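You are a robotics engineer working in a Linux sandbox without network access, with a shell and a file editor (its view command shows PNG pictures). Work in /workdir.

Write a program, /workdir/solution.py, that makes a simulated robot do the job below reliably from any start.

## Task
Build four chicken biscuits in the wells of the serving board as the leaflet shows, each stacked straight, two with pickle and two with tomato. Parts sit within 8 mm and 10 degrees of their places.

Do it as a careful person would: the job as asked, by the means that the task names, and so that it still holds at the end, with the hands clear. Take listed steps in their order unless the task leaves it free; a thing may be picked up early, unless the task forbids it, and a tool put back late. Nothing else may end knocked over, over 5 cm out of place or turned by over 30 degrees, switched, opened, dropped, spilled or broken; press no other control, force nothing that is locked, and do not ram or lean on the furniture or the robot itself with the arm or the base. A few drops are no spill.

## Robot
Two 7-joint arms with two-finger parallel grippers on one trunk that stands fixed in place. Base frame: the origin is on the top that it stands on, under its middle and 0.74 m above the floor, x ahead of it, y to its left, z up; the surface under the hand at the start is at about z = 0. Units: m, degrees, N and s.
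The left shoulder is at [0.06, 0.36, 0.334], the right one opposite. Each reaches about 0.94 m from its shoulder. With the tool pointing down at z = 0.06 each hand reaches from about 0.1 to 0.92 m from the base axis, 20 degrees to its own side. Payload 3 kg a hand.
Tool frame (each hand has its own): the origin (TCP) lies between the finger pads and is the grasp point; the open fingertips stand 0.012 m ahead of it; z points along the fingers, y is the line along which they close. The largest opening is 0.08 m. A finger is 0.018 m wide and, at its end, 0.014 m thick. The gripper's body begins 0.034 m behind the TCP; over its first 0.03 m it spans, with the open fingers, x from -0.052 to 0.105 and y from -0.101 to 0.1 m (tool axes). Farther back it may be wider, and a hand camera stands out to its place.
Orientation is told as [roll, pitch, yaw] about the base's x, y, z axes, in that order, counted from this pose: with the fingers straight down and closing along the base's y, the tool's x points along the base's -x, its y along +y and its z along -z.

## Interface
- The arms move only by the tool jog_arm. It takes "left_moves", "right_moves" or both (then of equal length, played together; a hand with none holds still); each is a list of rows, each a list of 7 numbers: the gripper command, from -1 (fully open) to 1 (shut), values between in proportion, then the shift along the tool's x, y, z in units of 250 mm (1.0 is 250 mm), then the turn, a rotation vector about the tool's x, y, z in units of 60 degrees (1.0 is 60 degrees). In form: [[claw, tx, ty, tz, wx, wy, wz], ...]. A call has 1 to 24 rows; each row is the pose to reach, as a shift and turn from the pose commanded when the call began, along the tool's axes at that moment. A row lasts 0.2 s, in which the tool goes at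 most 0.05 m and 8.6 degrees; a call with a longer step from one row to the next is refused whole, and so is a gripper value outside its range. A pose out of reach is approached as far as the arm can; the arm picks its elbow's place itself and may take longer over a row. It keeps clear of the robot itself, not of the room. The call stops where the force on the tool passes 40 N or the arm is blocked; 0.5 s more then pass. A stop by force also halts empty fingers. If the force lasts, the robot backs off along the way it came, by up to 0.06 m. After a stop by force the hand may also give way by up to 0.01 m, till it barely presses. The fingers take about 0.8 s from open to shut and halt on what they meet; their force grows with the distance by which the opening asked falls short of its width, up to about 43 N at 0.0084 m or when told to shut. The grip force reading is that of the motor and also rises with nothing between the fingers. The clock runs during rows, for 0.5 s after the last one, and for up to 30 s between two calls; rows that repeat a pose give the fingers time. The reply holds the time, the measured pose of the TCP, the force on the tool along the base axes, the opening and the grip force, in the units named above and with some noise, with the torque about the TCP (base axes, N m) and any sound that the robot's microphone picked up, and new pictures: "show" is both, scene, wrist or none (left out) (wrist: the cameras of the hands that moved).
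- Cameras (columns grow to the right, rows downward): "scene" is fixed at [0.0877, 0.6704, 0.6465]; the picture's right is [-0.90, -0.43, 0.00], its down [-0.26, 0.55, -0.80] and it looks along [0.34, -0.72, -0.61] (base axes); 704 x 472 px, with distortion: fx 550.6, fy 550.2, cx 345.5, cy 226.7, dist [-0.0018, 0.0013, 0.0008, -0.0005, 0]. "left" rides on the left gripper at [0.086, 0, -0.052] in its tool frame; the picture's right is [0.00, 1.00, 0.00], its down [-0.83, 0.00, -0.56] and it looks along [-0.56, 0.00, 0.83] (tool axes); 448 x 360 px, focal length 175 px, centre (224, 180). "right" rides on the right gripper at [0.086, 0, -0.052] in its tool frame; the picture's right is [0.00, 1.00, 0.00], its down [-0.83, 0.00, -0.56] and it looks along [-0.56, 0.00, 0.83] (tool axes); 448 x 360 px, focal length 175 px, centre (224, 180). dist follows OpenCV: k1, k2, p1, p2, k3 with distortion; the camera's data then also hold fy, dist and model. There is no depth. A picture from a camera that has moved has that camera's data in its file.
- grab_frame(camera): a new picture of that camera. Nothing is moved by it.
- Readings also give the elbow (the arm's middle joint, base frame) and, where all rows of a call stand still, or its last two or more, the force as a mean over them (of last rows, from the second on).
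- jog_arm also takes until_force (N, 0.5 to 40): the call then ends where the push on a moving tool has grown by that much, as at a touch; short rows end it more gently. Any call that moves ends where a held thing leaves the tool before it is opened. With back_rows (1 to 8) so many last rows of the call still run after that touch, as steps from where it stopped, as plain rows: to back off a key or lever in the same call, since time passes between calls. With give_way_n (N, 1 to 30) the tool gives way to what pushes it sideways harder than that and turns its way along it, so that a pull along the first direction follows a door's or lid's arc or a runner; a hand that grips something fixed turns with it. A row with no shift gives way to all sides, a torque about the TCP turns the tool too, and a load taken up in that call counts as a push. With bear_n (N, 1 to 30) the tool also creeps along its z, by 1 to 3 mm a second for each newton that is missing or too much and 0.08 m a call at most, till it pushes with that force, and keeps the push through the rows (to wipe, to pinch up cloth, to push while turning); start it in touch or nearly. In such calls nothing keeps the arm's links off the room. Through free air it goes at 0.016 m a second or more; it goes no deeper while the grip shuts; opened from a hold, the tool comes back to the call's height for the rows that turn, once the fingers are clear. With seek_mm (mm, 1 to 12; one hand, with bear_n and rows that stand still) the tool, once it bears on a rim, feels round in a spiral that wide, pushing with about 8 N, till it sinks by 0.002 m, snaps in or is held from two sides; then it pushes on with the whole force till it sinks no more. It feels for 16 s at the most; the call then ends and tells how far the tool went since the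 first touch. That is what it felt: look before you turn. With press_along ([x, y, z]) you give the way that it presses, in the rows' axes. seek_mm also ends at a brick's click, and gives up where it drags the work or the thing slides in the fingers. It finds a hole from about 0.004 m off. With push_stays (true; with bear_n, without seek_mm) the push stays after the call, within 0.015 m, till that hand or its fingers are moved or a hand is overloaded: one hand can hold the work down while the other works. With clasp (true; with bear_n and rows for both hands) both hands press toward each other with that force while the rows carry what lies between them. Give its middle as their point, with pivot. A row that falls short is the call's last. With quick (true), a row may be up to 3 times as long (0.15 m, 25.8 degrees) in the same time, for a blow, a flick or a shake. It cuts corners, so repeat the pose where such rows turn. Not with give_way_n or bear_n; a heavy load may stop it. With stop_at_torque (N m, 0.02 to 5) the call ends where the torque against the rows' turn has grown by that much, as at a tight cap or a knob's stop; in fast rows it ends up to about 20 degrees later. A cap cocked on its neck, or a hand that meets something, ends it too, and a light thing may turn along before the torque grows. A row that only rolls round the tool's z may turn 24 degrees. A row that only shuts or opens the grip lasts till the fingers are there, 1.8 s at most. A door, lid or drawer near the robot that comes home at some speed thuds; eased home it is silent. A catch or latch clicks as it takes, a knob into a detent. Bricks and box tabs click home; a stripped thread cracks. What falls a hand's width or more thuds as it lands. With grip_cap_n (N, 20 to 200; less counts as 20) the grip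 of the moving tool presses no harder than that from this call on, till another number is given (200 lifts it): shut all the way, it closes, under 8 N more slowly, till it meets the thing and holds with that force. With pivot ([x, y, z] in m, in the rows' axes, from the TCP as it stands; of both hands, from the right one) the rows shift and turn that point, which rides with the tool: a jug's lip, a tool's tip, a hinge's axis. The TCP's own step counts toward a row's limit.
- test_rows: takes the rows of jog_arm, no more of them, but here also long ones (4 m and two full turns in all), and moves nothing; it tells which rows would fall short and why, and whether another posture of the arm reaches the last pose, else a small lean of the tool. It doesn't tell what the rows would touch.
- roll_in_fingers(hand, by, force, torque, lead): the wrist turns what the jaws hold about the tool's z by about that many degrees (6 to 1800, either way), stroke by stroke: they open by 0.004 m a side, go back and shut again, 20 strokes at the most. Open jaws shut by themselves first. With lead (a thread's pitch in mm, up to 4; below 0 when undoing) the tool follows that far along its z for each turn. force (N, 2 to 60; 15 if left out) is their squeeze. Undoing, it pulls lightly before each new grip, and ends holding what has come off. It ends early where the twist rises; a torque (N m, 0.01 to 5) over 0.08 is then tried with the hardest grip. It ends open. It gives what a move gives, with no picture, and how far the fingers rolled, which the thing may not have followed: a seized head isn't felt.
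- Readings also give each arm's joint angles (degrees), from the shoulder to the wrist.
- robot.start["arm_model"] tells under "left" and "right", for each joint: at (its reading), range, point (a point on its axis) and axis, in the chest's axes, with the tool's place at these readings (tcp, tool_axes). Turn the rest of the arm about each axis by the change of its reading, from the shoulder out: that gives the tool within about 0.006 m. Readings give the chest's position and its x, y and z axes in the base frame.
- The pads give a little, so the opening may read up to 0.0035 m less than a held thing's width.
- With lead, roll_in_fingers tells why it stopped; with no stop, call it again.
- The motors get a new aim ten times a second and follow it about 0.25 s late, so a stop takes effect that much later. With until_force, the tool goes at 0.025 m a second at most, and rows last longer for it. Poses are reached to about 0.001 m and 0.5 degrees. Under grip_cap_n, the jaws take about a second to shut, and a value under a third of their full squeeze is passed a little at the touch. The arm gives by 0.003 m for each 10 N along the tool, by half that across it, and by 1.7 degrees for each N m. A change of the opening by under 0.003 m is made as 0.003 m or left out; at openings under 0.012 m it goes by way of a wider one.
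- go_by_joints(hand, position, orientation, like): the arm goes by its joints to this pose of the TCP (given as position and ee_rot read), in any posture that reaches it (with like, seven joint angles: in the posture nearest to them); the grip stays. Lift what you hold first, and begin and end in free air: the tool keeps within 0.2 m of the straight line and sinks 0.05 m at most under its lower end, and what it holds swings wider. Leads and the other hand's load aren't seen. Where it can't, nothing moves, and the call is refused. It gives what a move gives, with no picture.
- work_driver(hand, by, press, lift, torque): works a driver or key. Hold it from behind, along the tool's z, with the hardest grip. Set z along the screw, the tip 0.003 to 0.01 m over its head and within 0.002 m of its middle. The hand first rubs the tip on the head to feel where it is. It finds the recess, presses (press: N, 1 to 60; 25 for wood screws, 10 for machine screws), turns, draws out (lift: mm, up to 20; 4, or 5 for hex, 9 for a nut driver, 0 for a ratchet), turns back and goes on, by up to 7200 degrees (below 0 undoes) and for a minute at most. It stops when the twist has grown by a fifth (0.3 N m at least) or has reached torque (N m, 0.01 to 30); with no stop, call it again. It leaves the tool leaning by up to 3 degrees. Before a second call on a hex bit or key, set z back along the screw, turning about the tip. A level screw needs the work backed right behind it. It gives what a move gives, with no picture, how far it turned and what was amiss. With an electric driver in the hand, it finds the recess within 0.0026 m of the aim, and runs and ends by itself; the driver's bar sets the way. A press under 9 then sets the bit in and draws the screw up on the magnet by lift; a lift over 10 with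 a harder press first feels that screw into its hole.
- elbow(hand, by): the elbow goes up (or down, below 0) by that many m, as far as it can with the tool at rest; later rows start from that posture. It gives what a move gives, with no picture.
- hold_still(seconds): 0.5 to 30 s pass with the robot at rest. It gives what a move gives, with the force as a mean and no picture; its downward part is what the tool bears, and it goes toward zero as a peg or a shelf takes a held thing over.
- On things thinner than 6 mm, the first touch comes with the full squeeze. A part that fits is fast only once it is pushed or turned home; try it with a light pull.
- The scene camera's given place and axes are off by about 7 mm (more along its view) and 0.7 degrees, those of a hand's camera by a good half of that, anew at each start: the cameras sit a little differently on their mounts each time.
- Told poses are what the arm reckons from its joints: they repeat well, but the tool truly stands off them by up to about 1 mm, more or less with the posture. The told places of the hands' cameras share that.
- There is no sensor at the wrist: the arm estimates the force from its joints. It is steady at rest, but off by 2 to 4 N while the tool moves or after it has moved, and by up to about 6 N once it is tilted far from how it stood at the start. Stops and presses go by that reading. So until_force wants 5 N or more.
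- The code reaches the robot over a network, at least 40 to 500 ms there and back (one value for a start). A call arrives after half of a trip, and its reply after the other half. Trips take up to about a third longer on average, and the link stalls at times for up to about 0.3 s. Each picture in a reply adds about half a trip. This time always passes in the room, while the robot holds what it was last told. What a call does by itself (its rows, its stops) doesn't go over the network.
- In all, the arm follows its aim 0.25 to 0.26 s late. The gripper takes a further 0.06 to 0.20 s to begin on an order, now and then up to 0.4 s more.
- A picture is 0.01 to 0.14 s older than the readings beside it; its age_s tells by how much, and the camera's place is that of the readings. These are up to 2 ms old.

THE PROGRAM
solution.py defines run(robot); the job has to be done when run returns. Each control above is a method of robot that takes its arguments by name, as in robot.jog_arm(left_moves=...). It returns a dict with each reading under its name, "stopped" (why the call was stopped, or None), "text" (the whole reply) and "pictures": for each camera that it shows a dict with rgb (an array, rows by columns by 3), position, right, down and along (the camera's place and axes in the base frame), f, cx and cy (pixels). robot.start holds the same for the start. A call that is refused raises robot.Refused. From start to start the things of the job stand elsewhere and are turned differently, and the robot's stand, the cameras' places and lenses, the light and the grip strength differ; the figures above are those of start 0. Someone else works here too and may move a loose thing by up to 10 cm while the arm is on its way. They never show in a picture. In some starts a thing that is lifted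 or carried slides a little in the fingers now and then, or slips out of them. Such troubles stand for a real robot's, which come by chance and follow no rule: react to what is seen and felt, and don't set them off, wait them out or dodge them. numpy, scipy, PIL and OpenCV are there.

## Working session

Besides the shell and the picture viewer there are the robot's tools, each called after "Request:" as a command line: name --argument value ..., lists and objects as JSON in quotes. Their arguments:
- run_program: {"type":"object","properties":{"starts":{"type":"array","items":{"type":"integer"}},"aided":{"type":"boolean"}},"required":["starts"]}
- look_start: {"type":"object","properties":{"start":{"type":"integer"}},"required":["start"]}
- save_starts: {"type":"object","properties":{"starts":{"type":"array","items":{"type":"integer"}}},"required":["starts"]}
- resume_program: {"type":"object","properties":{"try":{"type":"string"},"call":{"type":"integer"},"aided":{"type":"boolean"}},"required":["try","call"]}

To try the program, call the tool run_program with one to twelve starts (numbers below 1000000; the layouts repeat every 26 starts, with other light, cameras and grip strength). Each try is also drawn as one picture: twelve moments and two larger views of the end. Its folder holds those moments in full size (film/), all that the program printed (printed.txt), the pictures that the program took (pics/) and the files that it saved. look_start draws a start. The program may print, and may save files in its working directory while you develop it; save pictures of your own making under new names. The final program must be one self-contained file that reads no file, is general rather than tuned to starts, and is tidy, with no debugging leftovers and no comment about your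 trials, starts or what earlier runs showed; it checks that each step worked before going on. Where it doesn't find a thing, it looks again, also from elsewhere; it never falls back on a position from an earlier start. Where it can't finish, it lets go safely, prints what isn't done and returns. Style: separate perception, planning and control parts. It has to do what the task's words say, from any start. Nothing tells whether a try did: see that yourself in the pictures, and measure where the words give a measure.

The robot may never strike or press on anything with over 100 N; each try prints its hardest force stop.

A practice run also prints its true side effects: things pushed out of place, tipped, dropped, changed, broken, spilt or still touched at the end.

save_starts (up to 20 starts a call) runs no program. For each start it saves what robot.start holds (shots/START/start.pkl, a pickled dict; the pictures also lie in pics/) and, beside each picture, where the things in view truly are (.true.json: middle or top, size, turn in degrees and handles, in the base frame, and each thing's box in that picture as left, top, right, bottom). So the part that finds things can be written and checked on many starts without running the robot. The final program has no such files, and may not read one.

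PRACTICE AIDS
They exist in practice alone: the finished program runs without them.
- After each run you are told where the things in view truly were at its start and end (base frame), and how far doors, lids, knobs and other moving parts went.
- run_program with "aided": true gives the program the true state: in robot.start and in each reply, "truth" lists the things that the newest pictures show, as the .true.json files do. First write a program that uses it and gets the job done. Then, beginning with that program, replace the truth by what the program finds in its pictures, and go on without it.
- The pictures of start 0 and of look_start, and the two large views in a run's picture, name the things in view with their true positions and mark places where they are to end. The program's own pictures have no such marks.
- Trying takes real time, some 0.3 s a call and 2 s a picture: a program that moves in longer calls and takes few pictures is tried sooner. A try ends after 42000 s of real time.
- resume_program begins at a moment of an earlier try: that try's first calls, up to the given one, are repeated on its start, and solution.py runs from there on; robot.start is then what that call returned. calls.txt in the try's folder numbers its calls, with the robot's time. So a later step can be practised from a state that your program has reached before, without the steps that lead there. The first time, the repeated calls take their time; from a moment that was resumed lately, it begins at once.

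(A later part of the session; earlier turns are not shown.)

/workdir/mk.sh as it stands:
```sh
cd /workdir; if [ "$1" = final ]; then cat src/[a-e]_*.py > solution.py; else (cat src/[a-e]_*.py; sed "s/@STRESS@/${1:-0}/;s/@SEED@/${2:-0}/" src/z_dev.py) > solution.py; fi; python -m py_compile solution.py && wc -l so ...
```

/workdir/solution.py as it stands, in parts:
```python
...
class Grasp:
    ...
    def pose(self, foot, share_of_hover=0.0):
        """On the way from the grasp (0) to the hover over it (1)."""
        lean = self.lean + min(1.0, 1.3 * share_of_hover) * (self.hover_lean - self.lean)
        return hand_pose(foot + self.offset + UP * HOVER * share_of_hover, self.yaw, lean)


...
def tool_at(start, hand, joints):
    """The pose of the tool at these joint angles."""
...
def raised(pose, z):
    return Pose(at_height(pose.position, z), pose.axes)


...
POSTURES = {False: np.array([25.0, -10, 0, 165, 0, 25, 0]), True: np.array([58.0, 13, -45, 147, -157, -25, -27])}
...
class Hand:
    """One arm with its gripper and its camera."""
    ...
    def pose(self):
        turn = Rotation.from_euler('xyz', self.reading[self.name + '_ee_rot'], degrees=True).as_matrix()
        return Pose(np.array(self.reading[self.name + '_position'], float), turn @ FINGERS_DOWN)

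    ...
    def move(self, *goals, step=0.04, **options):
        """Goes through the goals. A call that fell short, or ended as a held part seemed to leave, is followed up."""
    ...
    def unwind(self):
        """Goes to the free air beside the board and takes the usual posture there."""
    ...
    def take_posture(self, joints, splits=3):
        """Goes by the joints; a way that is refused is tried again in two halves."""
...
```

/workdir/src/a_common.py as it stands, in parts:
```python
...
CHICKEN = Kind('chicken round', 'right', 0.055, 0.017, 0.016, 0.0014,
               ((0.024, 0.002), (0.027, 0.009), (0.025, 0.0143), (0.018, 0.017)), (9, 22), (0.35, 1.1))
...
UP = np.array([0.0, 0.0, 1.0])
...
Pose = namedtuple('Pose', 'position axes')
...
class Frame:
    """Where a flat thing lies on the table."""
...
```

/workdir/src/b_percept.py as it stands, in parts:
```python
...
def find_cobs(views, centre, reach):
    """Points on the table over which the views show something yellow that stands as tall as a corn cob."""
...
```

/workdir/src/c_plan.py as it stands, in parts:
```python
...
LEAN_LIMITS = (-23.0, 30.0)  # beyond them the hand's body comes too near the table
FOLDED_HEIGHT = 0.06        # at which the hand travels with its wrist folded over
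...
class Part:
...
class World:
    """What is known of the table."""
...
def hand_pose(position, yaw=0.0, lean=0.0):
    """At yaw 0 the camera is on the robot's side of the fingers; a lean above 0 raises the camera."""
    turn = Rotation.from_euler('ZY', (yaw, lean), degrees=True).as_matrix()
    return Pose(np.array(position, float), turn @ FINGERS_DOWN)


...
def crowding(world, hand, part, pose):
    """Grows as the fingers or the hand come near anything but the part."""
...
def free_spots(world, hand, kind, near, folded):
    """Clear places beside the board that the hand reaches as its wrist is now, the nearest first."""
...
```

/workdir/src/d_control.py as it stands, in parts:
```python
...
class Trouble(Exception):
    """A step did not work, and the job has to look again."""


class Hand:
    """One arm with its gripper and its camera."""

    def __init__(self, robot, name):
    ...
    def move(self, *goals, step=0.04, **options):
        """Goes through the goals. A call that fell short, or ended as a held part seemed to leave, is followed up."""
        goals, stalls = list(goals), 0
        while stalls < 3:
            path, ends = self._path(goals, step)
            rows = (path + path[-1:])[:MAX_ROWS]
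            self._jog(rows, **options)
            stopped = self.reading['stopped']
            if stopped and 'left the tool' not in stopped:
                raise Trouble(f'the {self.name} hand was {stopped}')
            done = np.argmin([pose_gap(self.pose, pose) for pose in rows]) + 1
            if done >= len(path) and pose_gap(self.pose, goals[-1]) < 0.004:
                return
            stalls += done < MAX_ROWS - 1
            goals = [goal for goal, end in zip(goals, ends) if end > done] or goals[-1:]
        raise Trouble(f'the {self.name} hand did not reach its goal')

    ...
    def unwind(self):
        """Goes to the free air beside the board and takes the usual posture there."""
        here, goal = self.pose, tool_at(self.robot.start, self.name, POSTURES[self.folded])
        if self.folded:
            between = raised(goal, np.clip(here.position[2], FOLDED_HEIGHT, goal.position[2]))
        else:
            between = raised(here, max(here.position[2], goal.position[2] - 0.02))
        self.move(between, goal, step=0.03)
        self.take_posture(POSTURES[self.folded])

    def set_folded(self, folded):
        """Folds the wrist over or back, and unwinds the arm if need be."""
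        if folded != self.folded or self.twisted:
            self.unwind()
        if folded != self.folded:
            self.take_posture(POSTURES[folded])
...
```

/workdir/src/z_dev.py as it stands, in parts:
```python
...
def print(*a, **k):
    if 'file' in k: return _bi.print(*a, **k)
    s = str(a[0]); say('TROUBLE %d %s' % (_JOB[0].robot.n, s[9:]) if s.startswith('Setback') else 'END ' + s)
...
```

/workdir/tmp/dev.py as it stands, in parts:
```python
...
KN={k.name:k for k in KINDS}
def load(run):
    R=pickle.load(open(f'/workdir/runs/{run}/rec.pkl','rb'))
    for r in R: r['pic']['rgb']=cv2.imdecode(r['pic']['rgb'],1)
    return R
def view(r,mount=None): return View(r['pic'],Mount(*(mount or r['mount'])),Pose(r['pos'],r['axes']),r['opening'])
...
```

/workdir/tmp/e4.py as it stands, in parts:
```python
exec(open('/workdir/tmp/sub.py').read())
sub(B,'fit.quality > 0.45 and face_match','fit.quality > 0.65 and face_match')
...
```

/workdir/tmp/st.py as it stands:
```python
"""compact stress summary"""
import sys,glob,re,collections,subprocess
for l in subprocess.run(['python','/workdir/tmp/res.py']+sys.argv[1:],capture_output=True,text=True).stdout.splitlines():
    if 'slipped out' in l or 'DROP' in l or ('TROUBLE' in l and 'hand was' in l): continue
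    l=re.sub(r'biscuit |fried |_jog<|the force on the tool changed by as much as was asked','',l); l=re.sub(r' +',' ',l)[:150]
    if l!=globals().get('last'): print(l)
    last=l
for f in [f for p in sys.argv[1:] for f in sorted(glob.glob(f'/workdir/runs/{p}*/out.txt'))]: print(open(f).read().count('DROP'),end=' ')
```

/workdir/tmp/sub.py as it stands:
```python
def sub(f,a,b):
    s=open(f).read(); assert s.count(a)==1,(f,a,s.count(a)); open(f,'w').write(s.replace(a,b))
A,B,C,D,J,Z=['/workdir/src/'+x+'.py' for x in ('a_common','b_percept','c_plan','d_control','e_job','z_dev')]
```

```bash
cd /workdir && sed -n 134,141p runs/040_start71/out.txt | cut -c1-330; sed -n 143,145p runs/040_start71/out.txt | cut -c150-330; python - <<'E'
import pickle,numpy as np
R=pickle.load(open('runs/040_start71/rec.pkl','rb'))
for r in R[-4:]: print(r['n'],r['tag'],r['pos'],r['q'])
E
grep "grasp tomato slice \[0.43\|  board " runs/040_start75/out.txt | uniq | sed -n 8,40p | grep -v "board" ; grep "  board " runs/040_start75/out.txt | sed -n '8p;12p;20p;30p'; ls runs/040_start71/film runs/040_start75/pics | grep -c .
```

```text
    unwound right 279 [23.0, -10.0, 2.0, 165.0, 1.0, 25.0, -1.0] ['set_folded', 'choose_grasp', '~choose_grasp', 'pick']
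  grasp chicken round [0.255, -0.1347, 0.008] SLANT 24@90 dz 15 r 0.298 off 7 yaw 269 lean 0/0 fold 1 cost 0.85
    283 look_for<pick t 384 r [0.2548, -0.1273, 0.0591] w 0.0627 F 0.0 en round [0.256, -0.132, 0.016] rel [-4.7, 1.1, 51.6] tilt 159 
    295 check_hold<pick t 398 r [0.2549, -0.1272, 0.0592] w 0.0535 F 1.7 en round [0.255, -0.131, 0.052] rel [-3.8, 0.2, 15.7] tilt 159 56.8/0.1 54.1/0.8 63.0/0.1 56.1/0.0 53.8/1.2 62.7/0.0 55.8/0.0 53.5/2.1
      held ([-8.6, 0.1, 14.8], 'q 0.75 face 0.88')
  !! call 302 jog_arm _jog<move<unwind<~unwind<set_folded t 408.7 None [('right hand out of reach, approached as far as the arm can', "row 7 (row 7: the arm would meet the robot's body; short by 0.004 m and 2.0 degrees)")] [0.316, -0.2535, 0.0592] [-0.3, -0.1, -0.1] 0.0
  !! call 303 jog_arm _jog<move<unwind<~unwind<set_folded t 410.6 None [('right hand out of reach, approached as far as the arm can', "row 2 (row 2: the arm would meet the robot's body; short by 0.008 m and 5.0 degrees)")] [0.3211, -0.2582, 0.0592] [1.0, -1.1, -1.2] 0.1
  !! call 304 jog_arm _jog<move<unwind<~unwind<set_folded t 411.4 None [('right hand out of reach, approached as far as the arm can', "row 1 (row 1: the arm would meet the robot's body; short by 0.009 m and 4.0 degrees)")] [0.3211, -0.258, 0.0594] [1.0, -1.0, -1.2] 0.2
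e arm would meet the robot's body; short by 0.006 m and 2.0 degrees)")] [0.3312, -0.2587, 0.0603] [-0.3, -1.0, -0.7] 0.1
int 4 at its end (1 is at the shoulder); short by 0.024 m and 1.0 degrees)')] [0.3311, -0.2585, 0.0603] [-0.2, -1.1, -0.8] 0.0
int 4 at its end (1 is at the shoulder); short by 0.024 m and 1.0 degrees)')] [0.3311, -0.2585, 0.0603] [-0.2, -1.2, -0.8] 0.1
275 look_from<find_board [0.3254 0.0129 0.1901] [ 34.9   8.4  12.1 129.6  21.9  65.3  34.1]
277 look_from<find_board [0.3246 0.0138 0.1901] [ 35.    8.5  12.2 129.5  21.9  65.3  34.2]
283 look_for<pick [ 0.2548 -0.1273  0.0591] [  70.8   21.6  -27.7  142.6 -150.9  -20.3  -72. ]
295 check_hold<pick [ 0.2549 -0.1272  0.0592] [  70.1   21.7  -27.4  142.6 -150.5  -20.5  -72.6]
  grasp tomato slice [0.4361, -0.0983, 0.0]  r 0.458 off 0 yaw -30 lean 0/0 fold 0 cost 4.41
  grasp tomato slice [0.4361, -0.0983, 0.0]  r 0.458 off 0 yaw 0 lean 0/0 fold 0 cost 4.84
  grasp tomato slice [0.4361, -0.0983, 0.0]  r 0.458 off 0 yaw 30 lean 0/0 fold 0 cost 4.84
  grasp tomato slice [0.4362, -0.0983, 0.0]  r 0.458 off 0 yaw -30 lean 0/0 fold 0 cost 6.57
  grasp tomato slice [0.4362, -0.0984, 0.0]  r 0.458 off 0 yaw 0 lean 0/0 fold 0 cost 6.62
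  grasp tomato slice [0.436, -0.0984, 0.0]  r 0.458 off 0 yaw 30 lean 0/0 fold 0 cost 7.16
  grasp tomato slice [0.4361, -0.0984, 0.0]  r 0.458 off 0 yaw -30 lean 0/0 fold 0 cost 8.37
  grasp tomato slice [0.4361, -0.0983, 0.0]  r 0.458 off 0 yaw 0 lean 0/0 fold 0 cost 8.95
  grasp tomato slice [0.4362, -0.0983, 0.0]  r 0.458 off 0 yaw 30 lean 0/0 fold 0 cost 9.56
  grasp tomato slice [0.4361, -0.0984, 0.0]  r 0.458 off 0 yaw -30 lean 0/0 fold 0 cost 11.04
  board 0.3042 -0.0406 0.0
  board 0.3043 -0.0404 0.0
  board 0.3052 -0.0398 0.6
  board 0.3054 -0.0397 0.8
518
```

```bash
cd /workdir && sed -n 294,304p runs/040_start71/calls.txt | tr '\n' ';'; python - <<'E'
import pickle
m=pickle.load(open('shots/19/start.pkl','rb'))
src=''.join(open(f'src/{f}.py').read() for f in ('a_common','b_percept','c_plan','d_control'))
open('solution.py','w').write(src+'''
def run(robot):
    print(sorted(robot.start))
    st=dict(robot.start)
    if 'arm_model' not in st: st['arm_model']=%r
    robot.start.update(st)
    h=Hand(robot,'right'); h.folded=True; h.asked_opening=0.063
    def show(tag):
        print(tag,h.pose.position.round(3),h.joints)
        print('  joint path',[tool_at(st,'right',h.joints+s*(POSTURES[True]-h.joints)).position.round(3).tolist() for s in (0,0.2,0.4,0.6,0.8,1)])
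    show('start')
    try: h.unwind()
    except Trouble as t: print(t)
    show('stuck')
    try: h.move(raised(h.pose,0.10),step=0.02)
    except Trouble as t: print(t)
    show('risen')
    try: h.take_posture(POSTURES[True])
    except Trouble as t: print(t)
    show('posture')
'''%m['arm_model'])
E
```

```text
294 398.0 s jog_arm;295 398.1 s grab_frame;296 398.5 s test_rows;297 401.0 s jog_arm;298 402.4 s jog_arm;299 403.8 s jog_arm;300 404.9 s jog_arm;301 406.6 s jog_arm;302 408.7 s jog_arm;303 410.6 s jog_arm;304 411.4 s jog_arm;
```

Request:
resume_program --try "040_start71" --call 301

```text
start 71: the program ran to its end; ended at 415 s after 7 calls; force stops 0; side effects: none; picture: runs/041_start71/film.png
truly, at the start (base frame, m): serving board middle [0.27, 0.014, 0.009], turned -87.0 degrees; biscuit base middle [0.212, 0.272, 0.012], turned -103.0 degrees; fried chicken round middle [0.213, -0.199, 0.013], turned -57.0 degrees; pickle slice middle [0.217, -0.298, 0.008], turned -26.0 degrees; biscuit crown middle [0.234, 0.369, 0.015], turned -10.0 degrees; biscuit base middle [0.28, 0.256, 0.012], turned -36.0 degrees; fried chicken round middle [0.282, -0.196, 0.013], turned 10.0 degrees; tomato slice middle [0.287, -0.296, 0.008], turned 41.0 degrees; biscuit crown middle [0.302, 0.354, 0.015], turned 57.0 degrees; biscuit base middle [0.348, 0.241, 0.012], turned 31.0 degrees; fried chicken round middle [0.352, -0.193, 0.013], turned 77.0 degrees; tomato slice middle [0.357, -0.293, 0.008], turned 108.0 degrees; biscuit crown middle [0.37, 0.338, 0.015], turned 124.0 degrees; biscuit base middle [0.416, 0.225, 0.012], turned 98.0 degrees; fried chicken round middle [0.422, -0.19, 0.013], turned 144.0 degrees; pickle slice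 middle [0.426, -0.29, 0.008], turned 175.0 degrees
truly, at the end (base frame, m): serving board middle [0.27, 0.014, 0.009], turned -87.0 degrees; biscuit base middle [0.366, 0.126, 0.008], turned 104.0 degrees; fried chicken round middle [0.265, -0.099, 0.019], turned 126.0 degrees; pickle slice middle [0.217, -0.298, 0.008], turned -26.0 degrees; biscuit crown middle [0.234, 0.369, 0.015], turned -10.0 degrees; fried chicken round middle [0.288, -0.034, 0.039], turned 144.0 degrees; tomato slice middle [0.287, -0.296, 0.008], turned 41.0 degrees; biscuit crown middle [0.302, 0.354, 0.015], turned 57.0 degrees; biscuit base middle [0.188, -0.039, 0.022], turned -44.0 degrees; fried chicken round middle [0.183, 0.06, 0.023], turned 163.0 degrees; tomato slice middle [0.357, -0.293, 0.008], turned 108.0 degrees; biscuit crown middle [0.37, 0.338, 0.015], turned 124.0 degrees; biscuit base middle [0.288, -0.034, 0.022], turned 78.0 degrees; fried chicken round middle [0.28, 0.065, 0.039], turned 114.0 degrees; pickle slice middle [0.426, -0.29, 0.008], turned 175.0 degrees; biscuit crown middle [0.439, 0.323, 0.015], turned -169.0 degrees
['arm_model', 'chest axes', 'chest position', 'left_contact_force', 'left_ee_rot', 'left_elbow', 'left_grip_width', 'left_gripper_force', 'left_joint angles', 'left_position', 'left_wrist_torque', 'pictures', "right joints allow a turn about the tool's z of", 'right_contact_force', 'right_ee_rot', 'right_elbow', 'right_grip_width', 'right_gripper_force', 'right_joint angles', 'right_position', 'right_wrist_torque', 'stopped', 'text', 'time_s']
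start [ 0.255 -0.196  0.057] [ -58.1   30.6   61.8  164.7 -155.6    9.3  -96.2]
  joint path [[0.255, -0.197, 0.057], [0.232, -0.225, 0.028], [0.235, -0.258, 0.019], [0.26, -0.28, 0.032], [0.296, -0.281, 0.063], [0.327, -0.264, 0.107]]
the right hand did not reach its goal
stuck [ 0.315 -0.252  0.06 ] [ -33.3    8.4   34.4  169.7  -76.9    1.2 -131.1]
  joint path [[0.315, -0.252, 0.059], [0.321, -0.229, 0.066], [0.319, -0.217, 0.071], [0.314, -0.22, 0.077], [0.314, -0.237, 0.087], [0.327, -0.264, 0.107]]
the right hand did not reach its goal
risen [ 0.315 -0.252  0.06 ] [ -33.3    8.3   34.4  169.7  -76.9    1.2 -131.1]
  joint path [[0.315, -0.252, 0.06], [0.322, -0.229, 0.066], [0.319, -0.217, 0.072], [0.314, -0.22, 0.077], [0.314, -0.237, 0.087], [0.327, -0.264, 0.107]]
posture [ 0.327 -0.264  0.107] [  57.9   13.   -45.1  147.1 -156.8  -24.9  -27.2]
  joint path [[0.327, -0.265, 0.107], [0.327, -0.265, 0.107], [0.327, -0.265, 0.107], [0.327, -0.264, 0.107], [0.327, -0.264, 0.107], [0.327, -0.264, 0.107]]
```

```bash
cd /workdir && python - <<'E'
exec(open('/workdir/tmp/sub.py').read())
sub(D,'''    """A step did not work, and the job has to look again."""
''','''    """A step did not work, and the job has to look again."""


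class Shortfall(Trouble):
    """The arm could not follow a path, though nothing stopped it."""
''')
sub(D,"raise Trouble(f'the {self.name} hand did not reach its goal')","raise Shortfall(f'the {self.name} hand did not reach its goal')")
sub(D,'''        """Goes to the free air beside the board and takes the usual posture there."""
        here, goal = self.pose, tool_at(self.robot.start, self.name, POSTURES[self.folded])
''','''        """Goes to the free air beside the board and takes the usual posture there.

        An arm too wound up to get there goes the rest of the way by its joints, if the tool stays high on it."""
        usual = POSTURES[self.folded]
        here, goal = self.pose, tool_at(self.robot.start, self.name, usual)
''')
sub(D,'''        self.move(between, goal, step=0.03)
        self.take_posture(POSTURES[self.folded])
''','''        try:
            self.move(between, goal, step=0.03)
        except Shortfall:
            way = [tool_at(self.robot.start, self.name, joints) for joints in np.linspace(self.joints, usual, 10)]
            if min(pose.position[2] for pose in way) < min(here.position[2], FOLDED_HEIGHT) - 0.015:
                raise
        self.take_posture(usual)
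''')
E
sh mk.sh 0.008 7; sed -i "s/^for l in subprocess.run(\(.*\)).stdout.splitlines():/for l in subprocess.run(\1).stdout.splitlines()[:70]:/" tmp/st.py
```

```text
1529 solution.py
```

Request:
run_program --starts '[71,78,80,81,82,83]' --aided true

```text
start 71: the program ran to its end; ended at 343 s after 251 calls; force stops 0; side effects: none; picture: runs/042_start71/film.png
truly, at the start (base frame, m): serving board middle [0.27, 0.014, 0.009], turned -87.0 degrees; biscuit base middle [0.212, 0.272, 0.012], turned -103.0 degrees; fried chicken round middle [0.213, -0.199, 0.013], turned -57.0 degrees; pickle slice middle [0.217, -0.298, 0.008], turned -26.0 degrees; biscuit crown middle [0.234, 0.369, 0.015], turned -10.0 degrees; biscuit base middle [0.28, 0.256, 0.012], turned -36.0 degrees; fried chicken round middle [0.282, -0.196, 0.013], turned 10.0 degrees; tomato slice middle [0.287, -0.296, 0.008], turned 41.0 degrees; biscuit crown middle [0.302, 0.354, 0.015], turned 57.0 degrees; biscuit base middle [0.348, 0.241, 0.012], turned 31.0 degrees; fried chicken round middle [0.352, -0.193, 0.013], turned 77.0 degrees; tomato slice middle [0.357, -0.293, 0.008], turned 108.0 degrees; biscuit crown middle [0.37, 0.338, 0.015], turned 124.0 degrees; biscuit base middle [0.416, 0.225, 0.012], turned 98.0 degrees; fried chicken round middle [0.422, -0.19, 0.013], turned 144.0 degrees; pickle slice middle [0.426, -0.29, 0.008], turned 175.0 degrees
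truly, at the end (base frame, m): serving board middle [0.27, 0.014, 0.009], turned -87.0 degrees; biscuit base middle [0.267, 0.143, 0.028], turned -107.0 degrees; fried chicken round middle [0.213, -0.199, 0.013], turned -57.0 degrees; pickle slice middle [0.217, -0.298, 0.008], turned -26.0 degrees; biscuit crown middle [0.234, 0.369, 0.015], turned -10.0 degrees; biscuit base middle [0.283, 0.065, 0.022], turned -170.0 degrees; fried chicken round middle [0.282, -0.196, 0.013], turned 10.0 degrees; tomato slice middle [0.287, -0.296, 0.008], turned 41.0 degrees; biscuit crown middle [0.302, 0.354, 0.015], turned 57.0 degrees; biscuit base middle [0.188, -0.04, 0.022], turned -34.0 degrees; fried chicken round middle [0.352, -0.193, 0.013], turned 77.0 degrees; tomato slice middle [0.357, -0.293, 0.008], turned 108.0 degrees; biscuit crown middle [0.37, 0.338, 0.015], turned 124.0 degrees; biscuit base middle [0.288, -0.035, 0.022], turned 79.0 degrees; fried chicken round middle [0.422, -0.19, 0.013], turned 144.0 degrees; pickle slice middle [0.426, -0.29, 0.008], turned 175.0 degrees

start 78: the program ran to its end; ended at 610 s after 426 calls; force stops 0; side effects: none; picture: runs/042_start78/film.png
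truly, at the start (base frame, m): serving board middle [0.322, -0.05, 0.009], turned -82.0 degrees; biscuit base middle [0.202, 0.161, 0.012], turned -95.0 degrees; fried chicken round middle [0.232, -0.25, 0.013], turned -58.0 degrees; pickle slice middle [0.234, -0.35, 0.008], turned -27.0 degrees; biscuit crown middle [0.211, 0.261, 0.015], turned -2.0 degrees; biscuit base middle [0.272, 0.155, 0.012], turned -28.0 degrees; fried chicken round middle [0.302, -0.248, 0.013], turned 9.0 degrees; tomato slice middle [0.304, -0.348, 0.008], turned 40.0 degrees; biscuit crown middle [0.281, 0.254, 0.015], turned 65.0 degrees; biscuit base middle [0.341, 0.148, 0.012], turned 39.0 degrees; fried chicken round middle [0.372, -0.246, 0.013], turned 76.0 degrees; tomato slice middle [0.374, -0.346, 0.008], turned 107.0 degrees; biscuit crown middle [0.35, 0.248, 0.015], turned 132.0 degrees; biscuit base middle [0.411, 0.142, 0.012], turned 106.0 degrees; fried chicken round middle [0.442, -0.245, 0.013], turned 143.0 degrees; pickle slice middle [0.444, -0.345, 0.008], turned 174.0 degrees
truly, at the end (base frame, m): serving board middle [0.322, -0.05, 0.009], turned -82.0 degrees; biscuit base middle [0.23, -0.014, 0.022], turned 120.0 degrees; fried chicken round middle [0.244, -0.113, 0.038], turned 89.0 degrees; biscuit crown middle [0.23, -0.013, 0.066], turned -149.0 degrees; biscuit base middle [0.329, 0.0, 0.022], turned -164.0 degrees; fried chicken round middle [0.227, -0.014, 0.038], turned -125.0 degrees; biscuit crown middle [0.329, 0.0, 0.066], turned -70.0 degrees; biscuit base middle [0.245, -0.113, 0.022], turned 9.0 degrees; fried chicken round middle [0.343, -0.099, 0.038], turned 117.0 degrees; biscuit crown middle [0.244, -0.113, 0.066], turned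 102.0 degrees; biscuit base middle [0.344, -0.098, 0.022], turned 86.0 degrees; fried chicken round middle [0.328, 0.0, 0.038], turned 145.0 degrees; pickle slice middle [0.344, -0.098, 0.051], turned 145.0 degrees; biscuit crown middle [0.343, -0.098, 0.066], turned 177.0 degrees; corn cob middle [0.417, -0.464, 0.038], turned 110.0 degrees; corn cob middle [0.335, -0.464, 0.038], turned 30.0 degrees

start 80: the program ran to its end; ended at 776 s after 549 calls; force stops 0; side effects: none; picture: runs/042_start80/film.png
truly, at the start (base frame, m): serving board middle [0.302, -0.042, 0.009], turned -97.0 degrees; biscuit base middle [0.189, 0.149, 0.012], turned -85.0 degrees; fried chicken round middle [0.233, -0.241, 0.013], turned -58.0 degrees; pickle slice middle [0.233, -0.341, 0.008], turned -27.0 degrees; biscuit crown middle [0.18, 0.248, 0.015], turned 8.0 degrees; biscuit base middle [0.258, 0.155, 0.012], turned -18.0 degrees; fried chicken round middle [0.303, -0.24, 0.013], turned 9.0 degrees; tomato slice middle [0.303, -0.34, 0.008], turned 40.0 degrees; biscuit crown middle [0.25, 0.254, 0.015], turned 75.0 degrees; biscuit base middle [0.328, 0.161, 0.012], turned 49.0 degrees; fried chicken round middle [0.373, -0.24, 0.013], turned 76.0 degrees; tomato slice middle [0.373, -0.34, 0.008], turned 107.0 degrees; biscuit crown middle [0.32, 0.26, 0.015], turned 142.0 degrees; biscuit base middle [0.398, 0.167, 0.012], turned 116.0 degrees; fried chicken round middle [0.443, -0.239, 0.013], turned 143.0 degrees; pickle slice middle [0.443, -0.339, 0.008], turned 174.0 degrees
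truly, at the end (base frame, m): serving board middle [0.302, -0.042, 0.009], turned -97.0 degrees; biscuit base middle [0.224, 0.019, 0.022], turned 124.0 degrees; fried chicken round middle [0.212, -0.081, 0.038], turned 87.0 degrees; pickle slice middle [0.309, -0.093, 0.051], turned 128.0 degrees; biscuit crown middle [0.223, 0.018, 0.066], turned -140.0 degrees; biscuit base middle [0.323, 0.006, 0.022], turned -152.0 degrees; fried chicken round middle [0.31, -0.093, 0.038], turned -127.0 degrees; tomato slice middle [0.21, -0.08, 0.051], turned 164.0 degrees; biscuit crown middle [0.32, 0.006, 0.066], turned -146.0 degrees; biscuit base middle [0.211, -0.08, 0.022], turned 79.0 degrees; fried chicken round middle [0.223, 0.019, 0.038], turned 34.0 degrees; tomato slice middle [0.323, 0.007, 0.051], turned 176.0 degrees; biscuit crown middle [0.209, -0.08, 0.066], turned -7.0 degrees; biscuit base middle [0.309, -0.093, 0.022], turned 136.0 degrees; fried chicken round middle [0.323, 0.006, 0.038], turned 143.0 degrees; biscuit crown middle [0.309, -0.093, 0.066], turned -131.0 degrees

start 81: the program ran to its end; ended at 402 s after 252 calls; force stops 0; side effects: none; picture: runs/042_start81/film.png
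truly, at the start (base frame, m): serving board middle [0.361, -0.048, 0.009], turned -96.0 degrees; biscuit base middle [0.191, 0.214, 0.012], turned -108.0 degrees; fried chicken round middle [0.251, -0.243, 0.013], turned -58.0 degrees; pickle slice middle [0.253, -0.343, 0.008], turned -27.0 degrees; biscuit crown middle [0.222, 0.309, 0.015], turned -15.0 degrees; biscuit base middle [0.258, 0.192, 0.012], turned -41.0 degrees; fried chicken round middle [0.321, -0.241, 0.013], turned 9.0 degrees; tomato slice middle [0.323, -0.341, 0.008], turned 40.0 degrees; biscuit crown middle [0.289, 0.287, 0.015], turned 52.0 degrees; biscuit base middle [0.324, 0.17, 0.012], turned 26.0 degrees; fried chicken round middle [0.391, -0.239, 0.013], turned 76.0 degrees; tomato slice middle [0.393, -0.339, 0.008], turned 107.0 degrees; biscuit crown middle [0.355, 0.265, 0.015], turned 119.0 degrees; biscuit base middle [0.391, 0.149, 0.012], turned 93.0 degrees; fried chicken round middle [0.461, -0.237, 0.013], turned 143.0 degrees; pickle slice middle [0.463, -0.337, 0.008], turned 174.0 degrees
truly, at the end (base frame, m): serving board middle [0.361, -0.048, 0.009], turned -96.0 degrees; biscuit base middle [0.282, 0.009, 0.022], turned 121.0 degrees; fried chicken round middle [0.251, -0.243, 0.013], turned -58.0 degrees; pickle slice middle [0.253, -0.343, 0.008], turned -27.0 degrees; biscuit crown middle [0.222, 0.309, 0.015], turned -15.0 degrees; biscuit base middle [0.379, 0.001, 0.022], turned -161.0 degrees; fried chicken round middle [0.321, -0.241, 0.013], turned 9.0 degrees; tomato slice middle [0.323, -0.341, 0.008], turned 40.0 degrees; biscuit crown middle [0.289, 0.287, 0.015], turned 52.0 degrees; biscuit base middle [0.271, -0.091, 0.022], turned 6.0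 degrees; fried chicken round middle [0.391, -0.239, 0.013], turned 76.0 degrees; tomato slice middle [0.393, -0.339, 0.008], turned 107.0 degrees; biscuit crown middle [0.355, 0.265, 0.015], turned 119.0 degrees; biscuit base middle [0.371, -0.1, 0.022], turned 93.0 degrees; fried chicken round middle [0.421, -0.035, 0.026], turned 151.0 degrees; pickle slice middle [0.463, -0.337, 0.008], turned 174.0 degrees

start 82: the program ran to its end; ended at 565 s after 416 calls; force stops 0; side effects: none; picture: runs/042_start82/film.png
truly, at the start (base frame, m): serving board middle [0.322, 0.045, 0.009], turned -91.0 degrees; biscuit base middle [0.206, 0.297, 0.012], turned -92.0 degrees; fried chicken round middle [0.237, -0.138, 0.013], turned -57.0 degrees; pickle slice middle [0.241, -0.238, 0.008], turned -26.0 degrees; biscuit crown middle [0.209, 0.397, 0.015], turned 1.0 degrees; biscuit base middle [0.276, 0.295, 0.012], turned -25.0 degrees; fried chicken round middle [0.307, -0.135, 0.013], turned 10.0 degrees; tomato slice middle [0.311, -0.235, 0.008], turned 41.0 degrees; biscuit crown middle [0.279, 0.395, 0.015], turned 68.0 degrees; biscuit base middle [0.346, 0.293, 0.012], turned 42.0 degrees; fried chicken round middle [0.377, -0.133, 0.013], turned 77.0 degrees; tomato slice middle [0.381, -0.233, 0.008], turned 108.0 degrees; biscuit crown middle [0.349, 0.393, 0.015], turned 135.0 degrees; biscuit base middle [0.416, 0.29, 0.012], turned 109.0 degrees; fried chicken round middle [0.447, -0.131, 0.013], turned 144.0 degrees; pickle slice middle [0.45, -0.231, 0.008], turned 175.0 degrees
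truly, at the end (base frame, m): serving board middle [0.322, 0.045, 0.009], turned -91.0 degrees; biscuit base middle [0.238, 0.096, 0.022], turned 131.0 degrees; fried chicken round middle [0.237, -0.003, 0.038], turned 81.0 degrees; biscuit crown middle [0.24, 0.095, 0.066], turned -162.0 degrees; biscuit base middle [0.339, 0.094, 0.022], turned -168.0 degrees; fried chicken round middle [0.337, -0.005, 0.038], turned 50.0 degrees; tomato slice middle [0.237, -0.004, 0.051], turned 174.0 degrees; biscuit crown middle [0.339, 0.092, 0.066], turned -151.0 degrees; biscuit base middle [0.237, -0.005, 0.022], turned -104.0 degrees; fried chicken round middle [0.238, 0.097, 0.038], turned 117.0 degrees; tomato slice middle [0.337, 0.093, 0.051], turned 128.0 degrees; biscuit crown middle [0.237, -0.005, 0.066], turned -81.0 degrees; biscuit base middle [0.335, -0.006, 0.022], turned 139.0 degrees; fried chicken round middle [0.338, 0.095, 0.038], turned 144.0 degrees; biscuit crown middle [0.336, -0.008, 0.066], turned -128.0 degrees; corn cob middle [0.417, -0.364, 0.038], turned 110.0 degrees

start 83: the program ran to its end; ended at 697 s after 485 calls; force stops 0; side effects: none; picture: runs/042_start83/film.png
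truly, at the start (base frame, m): serving board middle [0.282, 0.069, 0.009], turned -92.0 degrees; biscuit base middle [0.19, 0.298, 0.012], turned -93.0 degrees; fried chicken round middle [0.15, -0.129, 0.013], turned -62.0 degrees; pickle slice middle [0.145, -0.229, 0.008], turned -31.0 degrees; biscuit crown middle [0.195, 0.398, 0.015], turned 0.0 degrees; biscuit base middle [0.26, 0.295, 0.012], turned -26.0 degrees; fried chicken round middle [0.22, -0.133, 0.013], turned 5.0 degrees; tomato slice middle [0.215, -0.233, 0.008], turned 36.0 degrees; biscuit crown middle [0.265, 0.394, 0.015], turned 67.0 degrees; biscuit base middle [0.33, 0.291, 0.012], turned 41.0 degrees; fried chicken round middle [0.29, -0.137, 0.013], turned 72.0 degrees; tomato slice middle [0.285, -0.237, 0.008], turned 103.0 degrees; biscuit crown middle [0.335, 0.391, 0.015], turned 134.0 degrees; biscuit base middle [0.4, 0.287, 0.012], turned 108.0 degrees; fried chicken round middle [0.36, -0.14, 0.013], turned 139.0 degrees; pickle slice middle [0.355, -0.24, 0.008], turned 170.0 degrees
truly, at the end (base frame, m): serving board middle [0.283, 0.069, 0.009], turned -92.0 degrees; biscuit base middle [0.201, 0.123, 0.022], turned 47.0 degrees; fried chicken round middle [0.195, 0.021, 0.038], turned 168.0 degrees; pickle slice middle [0.293, 0.019, 0.051], turned 102.0 degrees; biscuit crown middle [0.197, 0.124, 0.066], turned 148.0 degrees; biscuit base middle [0.303, 0.118, 0.022], turned -169.0 degrees; fried chicken round middle [0.296, 0.018, 0.038], turned 140.0 degrees; tomato slice middle [0.195, 0.022, 0.051], turned -149.0 degrees; biscuit crown middle [0.298, 0.118, 0.066], turned -77.0 degrees; biscuit base middle [0.197, 0.022, 0.022], turned -140.0 degrees;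 fried chicken round middle [0.2, 0.123, 0.038], turned 77.0 degrees; tomato slice middle [0.298, 0.118, 0.051], turned -136.0 degrees; biscuit crown middle [0.195, 0.023, 0.066], turned -127.0 degrees; biscuit base middle [0.297, 0.018, 0.022], turned 144.0 degrees; fried chicken round middle [0.3, 0.119, 0.038], turned 169.0 degrees; biscuit crown middle [0.294, 0.018, 0.066], turned -125.0 degrees
```

```bash
cd /workdir; python tmp/st.py 042 | cut -c1-140; echo; for s in 71 81; do grep "DROP\|TROUBLE\|  loose\|END\|ODD" runs/042_start$s/out.txt | tail -n +3 | cut -c1-170; done
```

```text
042_start71 t 331 placed 3 max 0.7 tilt 0 placings 3 board err 0.7 slid []
 TROUBLE 33 a base is not where it should be.
 TROUBLE 137 a base sits loosely in the fingers.
 ODD base [0.267, 0.143, 0.028] tilt 103
 END No base can be found.
 END Not done: stack 1 (with tomato slice) lacks its chicken round; stack 1 (with tomato slice) lacks its tomato slice; stack 1 (with tomato
042_start78 t 605 placed 15 max 4.2 tilt 0 placings 16 board err 1.4 slid []
042_start80 t 772 placed 15 max 3.0 tilt 0 placings 16 board err 0.5 slid ['456:crown x3 z1 t0', '540:crown x-3 z0 t0']
 ODD chicken round [0.333, -0.159, 0.019] tilt 32
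 grasp chicken round [0.3347, -0.1551, 0.0149] SLANT 36@-120 dz 14 r 0.343 off 5 yaw 60 lean 0/0 fold 0 cost 0.67
042_start81 t 384 placed 4 max 2.2 tilt 0 placings 4 board err 1.1 slid []
 TROUBLE 32 a base is not where it should be.
 ODD chicken round [0.414, -0.032, 0.032] tilt 19
 grasp chicken round [0.4124, -0.0318, 0.0243] SLANT 13@-30 dz 16 r 0.482 off 2 yaw -20 lean 0/0 fold 0 cost 0.26
 TROUBLE 184 there is no room to lay a chicken round aside.
 TROUBLE 186 there is no room to lay a chicken round aside.
 TROUBLE 188 there is no room to lay a chicken round aside.
 TROUBLE 190 there is no room to lay a chicken round aside.
 TROUBLE 192 there is no room to lay a chicken round aside.
 TROUBLE 194 there is no room to lay a chicken round aside.
 TROUBLE 196 there is no room to lay a chicken round aside.
 TROUBLE 198 there is no room to lay a chicken round aside.
 TROUBLE 200 there is no room to lay a chicken round aside.
 TROUBLE 202 there is no room to lay a chicken round aside.
 TROUBLE 204 there is no room to lay a chicken round aside.
 TROUBLE 206 there is no room to lay a chicken round aside.
 TROUBLE 208 there is no room to lay a chicken round aside.
 TROUBLE 210 there is no room to lay a chicken round aside.
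 TROUBLE 212 there is no room to lay a chicken round aside.
 TROUBLE 214 there is no room to lay a chicken round aside.
 TROUBLE 216 there is no room to lay a chicken round aside.
 TROUBLE 218 there is no room to lay a chicken round aside.
 TROUBLE 220 there is no room to lay a chicken round aside.
 TROUBLE 222 there is no room to lay a chicken round aside.
 TROUBLE 224 there is no room to lay a chicken round aside.
 TROUBLE 226 there is no room to lay a chicken round aside.
 TROUBLE 228 there is no room to lay a chicken round aside.
 TROUBLE 230 there is no room to lay a chicken round aside.
 TROUBLE 232 there is no room to lay a chicken round aside.
 TROUBLE 234 there is no room to lay a chicken round aside.
 TROUBLE 236 there is no room to lay a chicken round aside.
 TROUBLE 238 there is no room to lay a chicken round aside.
 TROUBLE 240 there is no room to lay a chicken round aside.
 TROUBLE 242 there is no room to lay a chicken round aside.
 !! call 243 move<lower<let_go<attempt t 390.2 13 : [] [0.4138, -0.0322, 0.0295] [-2.3, 1.1, -0.1] 1.9
 END Not done: stack 1 (with tomato slice) lacks its chicken round; stack 1 (with tomato slice) lacks its tomato slice; stack 1 (with tomato
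042_start82 t 562 placed 15 max 3.0 tilt 0 placings 16 board err 2.2 slid ['114: base x-5 z-0 t0']
042_start83 t 693 placed 15 max 3.5 tilt 0 placings 16 board err 1.5 slid ['37: base x3 z1 t0', '93: base x1 z5 t0', '253:round x3 z1 t0', '
1 1 3 1 0 0 

TROUBLE 33 a biscuit base is not where it should be.
  loose [('it crown', [0.302, 0.354, 0.004]), ('uit base', [0.279, 0.256, 0.004]), ('it crown', [0.234, 0.369, 0.004]), ('it crown', [0.37, 0.338, 0.004]), ('it crown', [
TROUBLE 137 a biscuit base sits loosely in the fingers.
  loose [('it crown', [0.302, 0.354, 0.004]), ('it crown', [0.438, 0.323, 0.004]), ('uit base', [0.234, 0.268, 0.004]), ('it crown', [0.234, 0.369, 0.004]), ('it crown', 
  DROP call 181 biscuit base row 5 of 10 ['hover_over', 'place']
TROUBLE 182 a biscuit base slipped out of the fingers.
  loose [('it crown', [0.302, 0.354, 0.004]), ('it crown', [0.438, 0.322, 0.004]), ('it crown', [0.37, 0.338, 0.004]), ('it crown', [0.234, 0.369, 0.004])]
  ODD biscuit base [0.267, 0.143, 0.028] tilt 103
  loose [('it crown', [0.234, 0.369, 0.004]), ('it crown', [0.37, 0.338, 0.004]), ('it crown', [0.302, 0.354, 0.004]), ('it crown', [0.438, 0.322, 0.004])]
  ODD biscuit base [0.267, 0.143, 0.028] tilt 103
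  loose [('it crown', [0.438, 0.323, 0.004]), ('it crown', [0.37, 0.338, 0.004]), ('it crown', [0.234, 0.369, 0.004]), ('it crown', [0.302, 0.354, 0.004])]
  ODD biscuit base [0.267, 0.143, 0.028] tilt 103
END No biscuit base can be found.
END Not done: stack 1 (with tomato slice) lacks its chicken round; stack 1 (with tomato slice) lacks its tomato slice; stack 1 (with tomato slice) lacks its biscuit crown
TROUBLE 32 a biscuit base is not where it should be.
  loose [('uit base', [0.258, 0.192, 0.004]), ('it crown', [0.422, 0.244, 0.004]), ('uit base', [0.324, 0.17, 0.004]), ('uit base', [0.191, 0.213, 0.004]), ('it crown', [
  DROP call 154 chicken round row 8 of 11 ['hover_over', 'place']
TROUBLE 155 a chicken round slipped out of the fingers.
  loose [('to slice', [0.323, -0.341, 0.004]), ('to slice', [0.393, -0.339, 0.004]), ('le slice', [0.253, -0.343, 0.004]), ('en round', [0.251, -0.242, 0.004]), ('en roun
  ODD fried chicken round [0.414, -0.032, 0.032] tilt 19
TROUBLE 184 there is no room to lay a chicken round aside.
TROUBLE 186 there is no room to lay a chicken round aside.
TROUBLE 188 there is no room to lay a chicken round aside.
TROUBLE 190 there is no room to lay a chicken round aside.
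TROUBLE 192 there is no room to lay a chicken round aside.
TROUBLE 194 there is no room to lay a chicken round aside.
TROUBLE 196 there is no room to lay a chicken round aside.
TROUBLE 198 there is no room to lay a chicken round aside.
TROUBLE 200 there is no room to lay a chicken round aside.
TROUBLE 202 there is no room to lay a chicken round aside.
TROUBLE 204 there is no room to lay a chicken round aside.
TROUBLE 206 there is no room to lay a chicken round aside.
TROUBLE 208 there is no room to lay a chicken round aside.
TROUBLE 210 there is no room to lay a chicken round aside.
TROUBLE 212 there is no room to lay a chicken round aside.
TROUBLE 214 there is no room to lay a chicken round aside.
TROUBLE 216 there is no room to lay a chicken round aside.
TROUBLE 218 there is no room to lay a chicken round aside.
TROUBLE 220 there is no room to lay a chicken round aside.
TROUBLE 222 there is no room to lay a chicken round aside.
TROUBLE 224 there is no room to lay a chicken round aside.
TROUBLE 226 there is no room to lay a chicken round aside.
TROUBLE 228 there is no room to lay a chicken round aside.
TROUBLE 230 there is no room to lay a chicken round aside.
TROUBLE 232 there is no room to lay a chicken round aside.
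TROUBLE 234 there is no room to lay a chicken round aside.
TROUBLE 236 there is no room to lay a chicken round aside.
TROUBLE 238 there is no room to lay a chicken round aside.
TROUBLE 240 there is no room to lay a chicken round aside.
TROUBLE 242 there is no room to lay a chicken round aside.
END Not done: stack 1 (with tomato slice) lacks its chicken round; stack 1 (with tomato slice) lacks its tomato slice; stack 1 (with tomato slice) lacks its biscuit crown
```

```bash
cd /workdir && n=0; for f in runs/0{28,29,30,33,34,35,36,37,38,39}*/out.txt; do if ! grep -q DROP $f; then n=$((n+1)); grep -H -B3 -A14 "slipped out" $f | grep "check_hold\|ODD\|slipped" | cut -c6-190; fi; done; echo $n runs; echo; echo stress drops: $(cat runs/0{31,32,40,42}*/out.txt | grep -c DROP); cat > tmp/sp.py <<'E'
exec(open('/workdir/tmp/dev.py').read())
R=load('042_start81'); r=R[-1]; M=[x for x in R if x['hand']=='right'][-1]['mount']
w=World(Frame(*r['board']),{h:Frame(*t) for h,t in r['trays'].items()},find_cobs([view(x,M) for x in R[:5]],np.array([0.29,-0.25]),0.35))
w.loose=[Part(KN[k],f) for k,f in r['loose']]; w.stacks=[[Part(KN[k],f) for k,f in s] for s in r['stacks']]
t=time.time(); S=list(free_spots(w,'right',CHICKEN,r['pos'],False)); print(len(S),time.time()-t,r['held'],r['pos'])
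off,normal=r['held']
def pp(place,yaw):
    axes=hand_pose(place,yaw,np.clip(np.degrees(np.arctan2(normal[0],-normal[2])),*LEAN_LIMITS)).axes
    return Pose(place-axes@off+UP*(np.hypot(*(axes@normal)[:2])*0.0275+0.0005),axes)
for s in S[::max(1,len(S)//12)]: print(s.round(3),[round(crowding(w,'right',Part(CHICKEN,s),pp(s,y)),1) for y in (0,-30,30,-60,60,-90,90)])
E
python tmp/sp.py
```

```text
029_start4/out.txt-    382 check_hold<place t 536 l [0.2566, 0.0951, 0.1184] w 0.0517 F 0.0 it crown [0.337, 0.093, 0.066] rel [-80.2, -2.4, 63.7] tilt 0 
029_start4/out.txt:TROUBLE 382 a biscuit crown slipped out of the fingers
030_start15/out.txt-    87 check_hold<place t 116 l [0.3352, 0.0912, 0.0759] w 0.0505 F 0.1 uit base [0.364, 0.163, 0.017] rel [-28.8, 71.7, 67.0] tilt 23 
030_start15/out.txt:TROUBLE 87 a biscuit base slipped out of the fingers.
030_start15/out.txt-    112 check_hold<pick t 143 l [0.3624, 0.1573, 0.0592] w 0.0535 F 1.6 uit base [0.363, 0.164, 0.052] rel [-6.7, 0.5, 15.2] tilt 23 55.5/0.2 53.5/2.1
030_start15/out.txt:TROUBLE 112 a biscuit base slipped out of the fingers.
030_start15/out.txt-    137 check_hold<pick t 172 l [0.363, 0.1622, 0.0592] w 0.0537 F 3.0 uit base [0.363, 0.164, 0.053] rel [1.8, 0.3, 14.2] tilt 23 55.5/0.1 53.7/2.6
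030_start15/out.txt:TROUBLE 137 a biscuit base slipped out of the fingers.
030_start15/out.txt-    162 check_hold<pick t 200 l [0.3657, 0.1643, 0.0593] w 0.054 F 2.5 uit base [0.363, 0.163, 0.053] rel [2.8, -0.8, 14.3] tilt 24 55.8/0.1 54.0/1.8
030_start15/out.txt-    165 check_hold<place t 202 l [0.329, 0.0899, 0.0755] w 0.054 F 2.1 uit base [0.326, 0.09, 0.07] rel [3.0, -0.0, 13.5] tilt 23 
030_start15/out.txt:TROUBLE 165 a biscuit base slipped out of the fingers.
030_start15/out.txt-    196 check_hold<pick t 235 l [0.3192, 0.0846, 0.0701] w 0.0527 F 3.9 uit base [0.32, 0.084, 0.061] rel [-0.9, -0.7, 17.1] tilt 5 56.0/0.0 53.2/0.7 62.2/0.0 55.3/0
030_start15/out.txt-    267 check_hold<pick t 314 r [0.3675, -0.1482, 0.0557] w 0.0522 F 0.0 en round [0.368, -0.148, 0.013] rel [-0.4, 0.3, 51.2] tilt 0 56.8/0.2 54.2/1.0 63.3/0.1 55.3
030_start15/out.txt:TROUBLE 267 a chicken round slipped out of the fingers.
030_start20/out.txt-    399 check_hold<pick t 514 l [0.2273, 0.319, 0.0586] w 0.0507 F 0.0 it crown [0.212, 0.323, 0.015] rel [-1.6, -0.5, 56.8] tilt 0 55.8/0.1 53.0/0.1 61.9/0.1 54.7/0
030_start20/out.txt:TROUBLE 399 a biscuit crown slipped out of the fingers.
035_start69/out.txt-    1031 check_hold<pick t 1200 l [0.3949, 0.3803, 0.0583] w 0.0519 F 0.1 it crown [0.395, 0.381, 0.015] rel [-0.3, 0.3, 54.3] tilt 0 55.0/0.1 53.3/3.4
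035_start69/out.txt:TROUBLE 1031 a biscuit crown slipped out of the fingers.
037_start41/out.txt-    186 check_hold<place t 258 r [0.3424, -0.0076, 0.0915] w 0.0528 F 0.1 en round [0.323, -0.07, 0.023] rel [19.4, -62.2, 77.1] tilt 15 
037_start41/out.txt:TROUBLE 186 a chicken round slipped out of the fingers.
037_start41/out.txt-  ODD fried chicken round [0.323, -0.07, 0.023] tilt 15
038_start65/out.txt-    177 check_hold<pick t 284 r [0.2986, -0.1374, 0.0561] w 0.0536 F 0.5 en round [0.299, -0.138, 0.049] rel [0.1, -0.7, 15.6] tilt 0 56.8/0.0 54.0/1.0 63.2/0.0 56.0
038_start65/out.txt:TROUBLE 177 a chicken round slipped out of the fingers.
70 runs

stress drops: 124
75 1.2014131546020508 (array([0.00188304, 0.00033203, 0.01578215]), array([-0.22153354, -0.03906234, -0.97437006])) [ 0.4136 -0.0327  0.0757]
[ 0.184 -0.033  0.   ] [18.4, 14.4, 14.1, 16.1, 18.2, 12.1, 12.1]
[0.184 0.017 0.   ] [18.4, 14.4, 14.1, 14.8, 14.8, 8.6, 8.3]
[0.184 0.037 0.   ] [18.4, 14.4, 14.1, 14.8, 14.3, 8.1, 7.7]
[0.174 0.017 0.   ] [30.7, 25.4, 25.0, 26.0, 25.3, 16.7, 16.1]
[0.174 0.037 0.   ] [30.7, 25.4, 25.0, 26.0, 25.3, 16.7, 16.1]
[ 0.164 -0.003  0.   ] [46.1, 39.6, 39.1, 40.4, 39.4, 28.5, 27.7]
[0.194 0.097 0.   ] [9.2, 6.5, 6.3, 6.8, 6.4, 0.0, 2.3]
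[0.174 0.067 0.   ] [30.7, 25.4, 25.0, 26.0, 25.3, 16.7, 16.1]
[0.164 0.047 0.   ] [46.1, 39.6, 39.1, 40.4, 39.4, 28.5, 27.7]
[0.154 0.027 0.   ] [64.6, 56.9, 56.3, 57.8, 56.7, 43.4, 42.4]
[0.174 0.097 0.   ] [30.7, 25.4, 25.0, 26.0, 25.3, 0.0, 16.1]
[0.164 0.097 0.   ] [46.1, 39.6, 39.1, 40.4, 39.4, 0.0, 27.7]
[0.164 0.117 0.   ] [47.9, 41.3, 39.1, 40.4, 39.4, 0.0, 27.7]grep: runs/034*/out.txt: No such file or directory
grep: runs/034*/out.txt: No such file or directory
```

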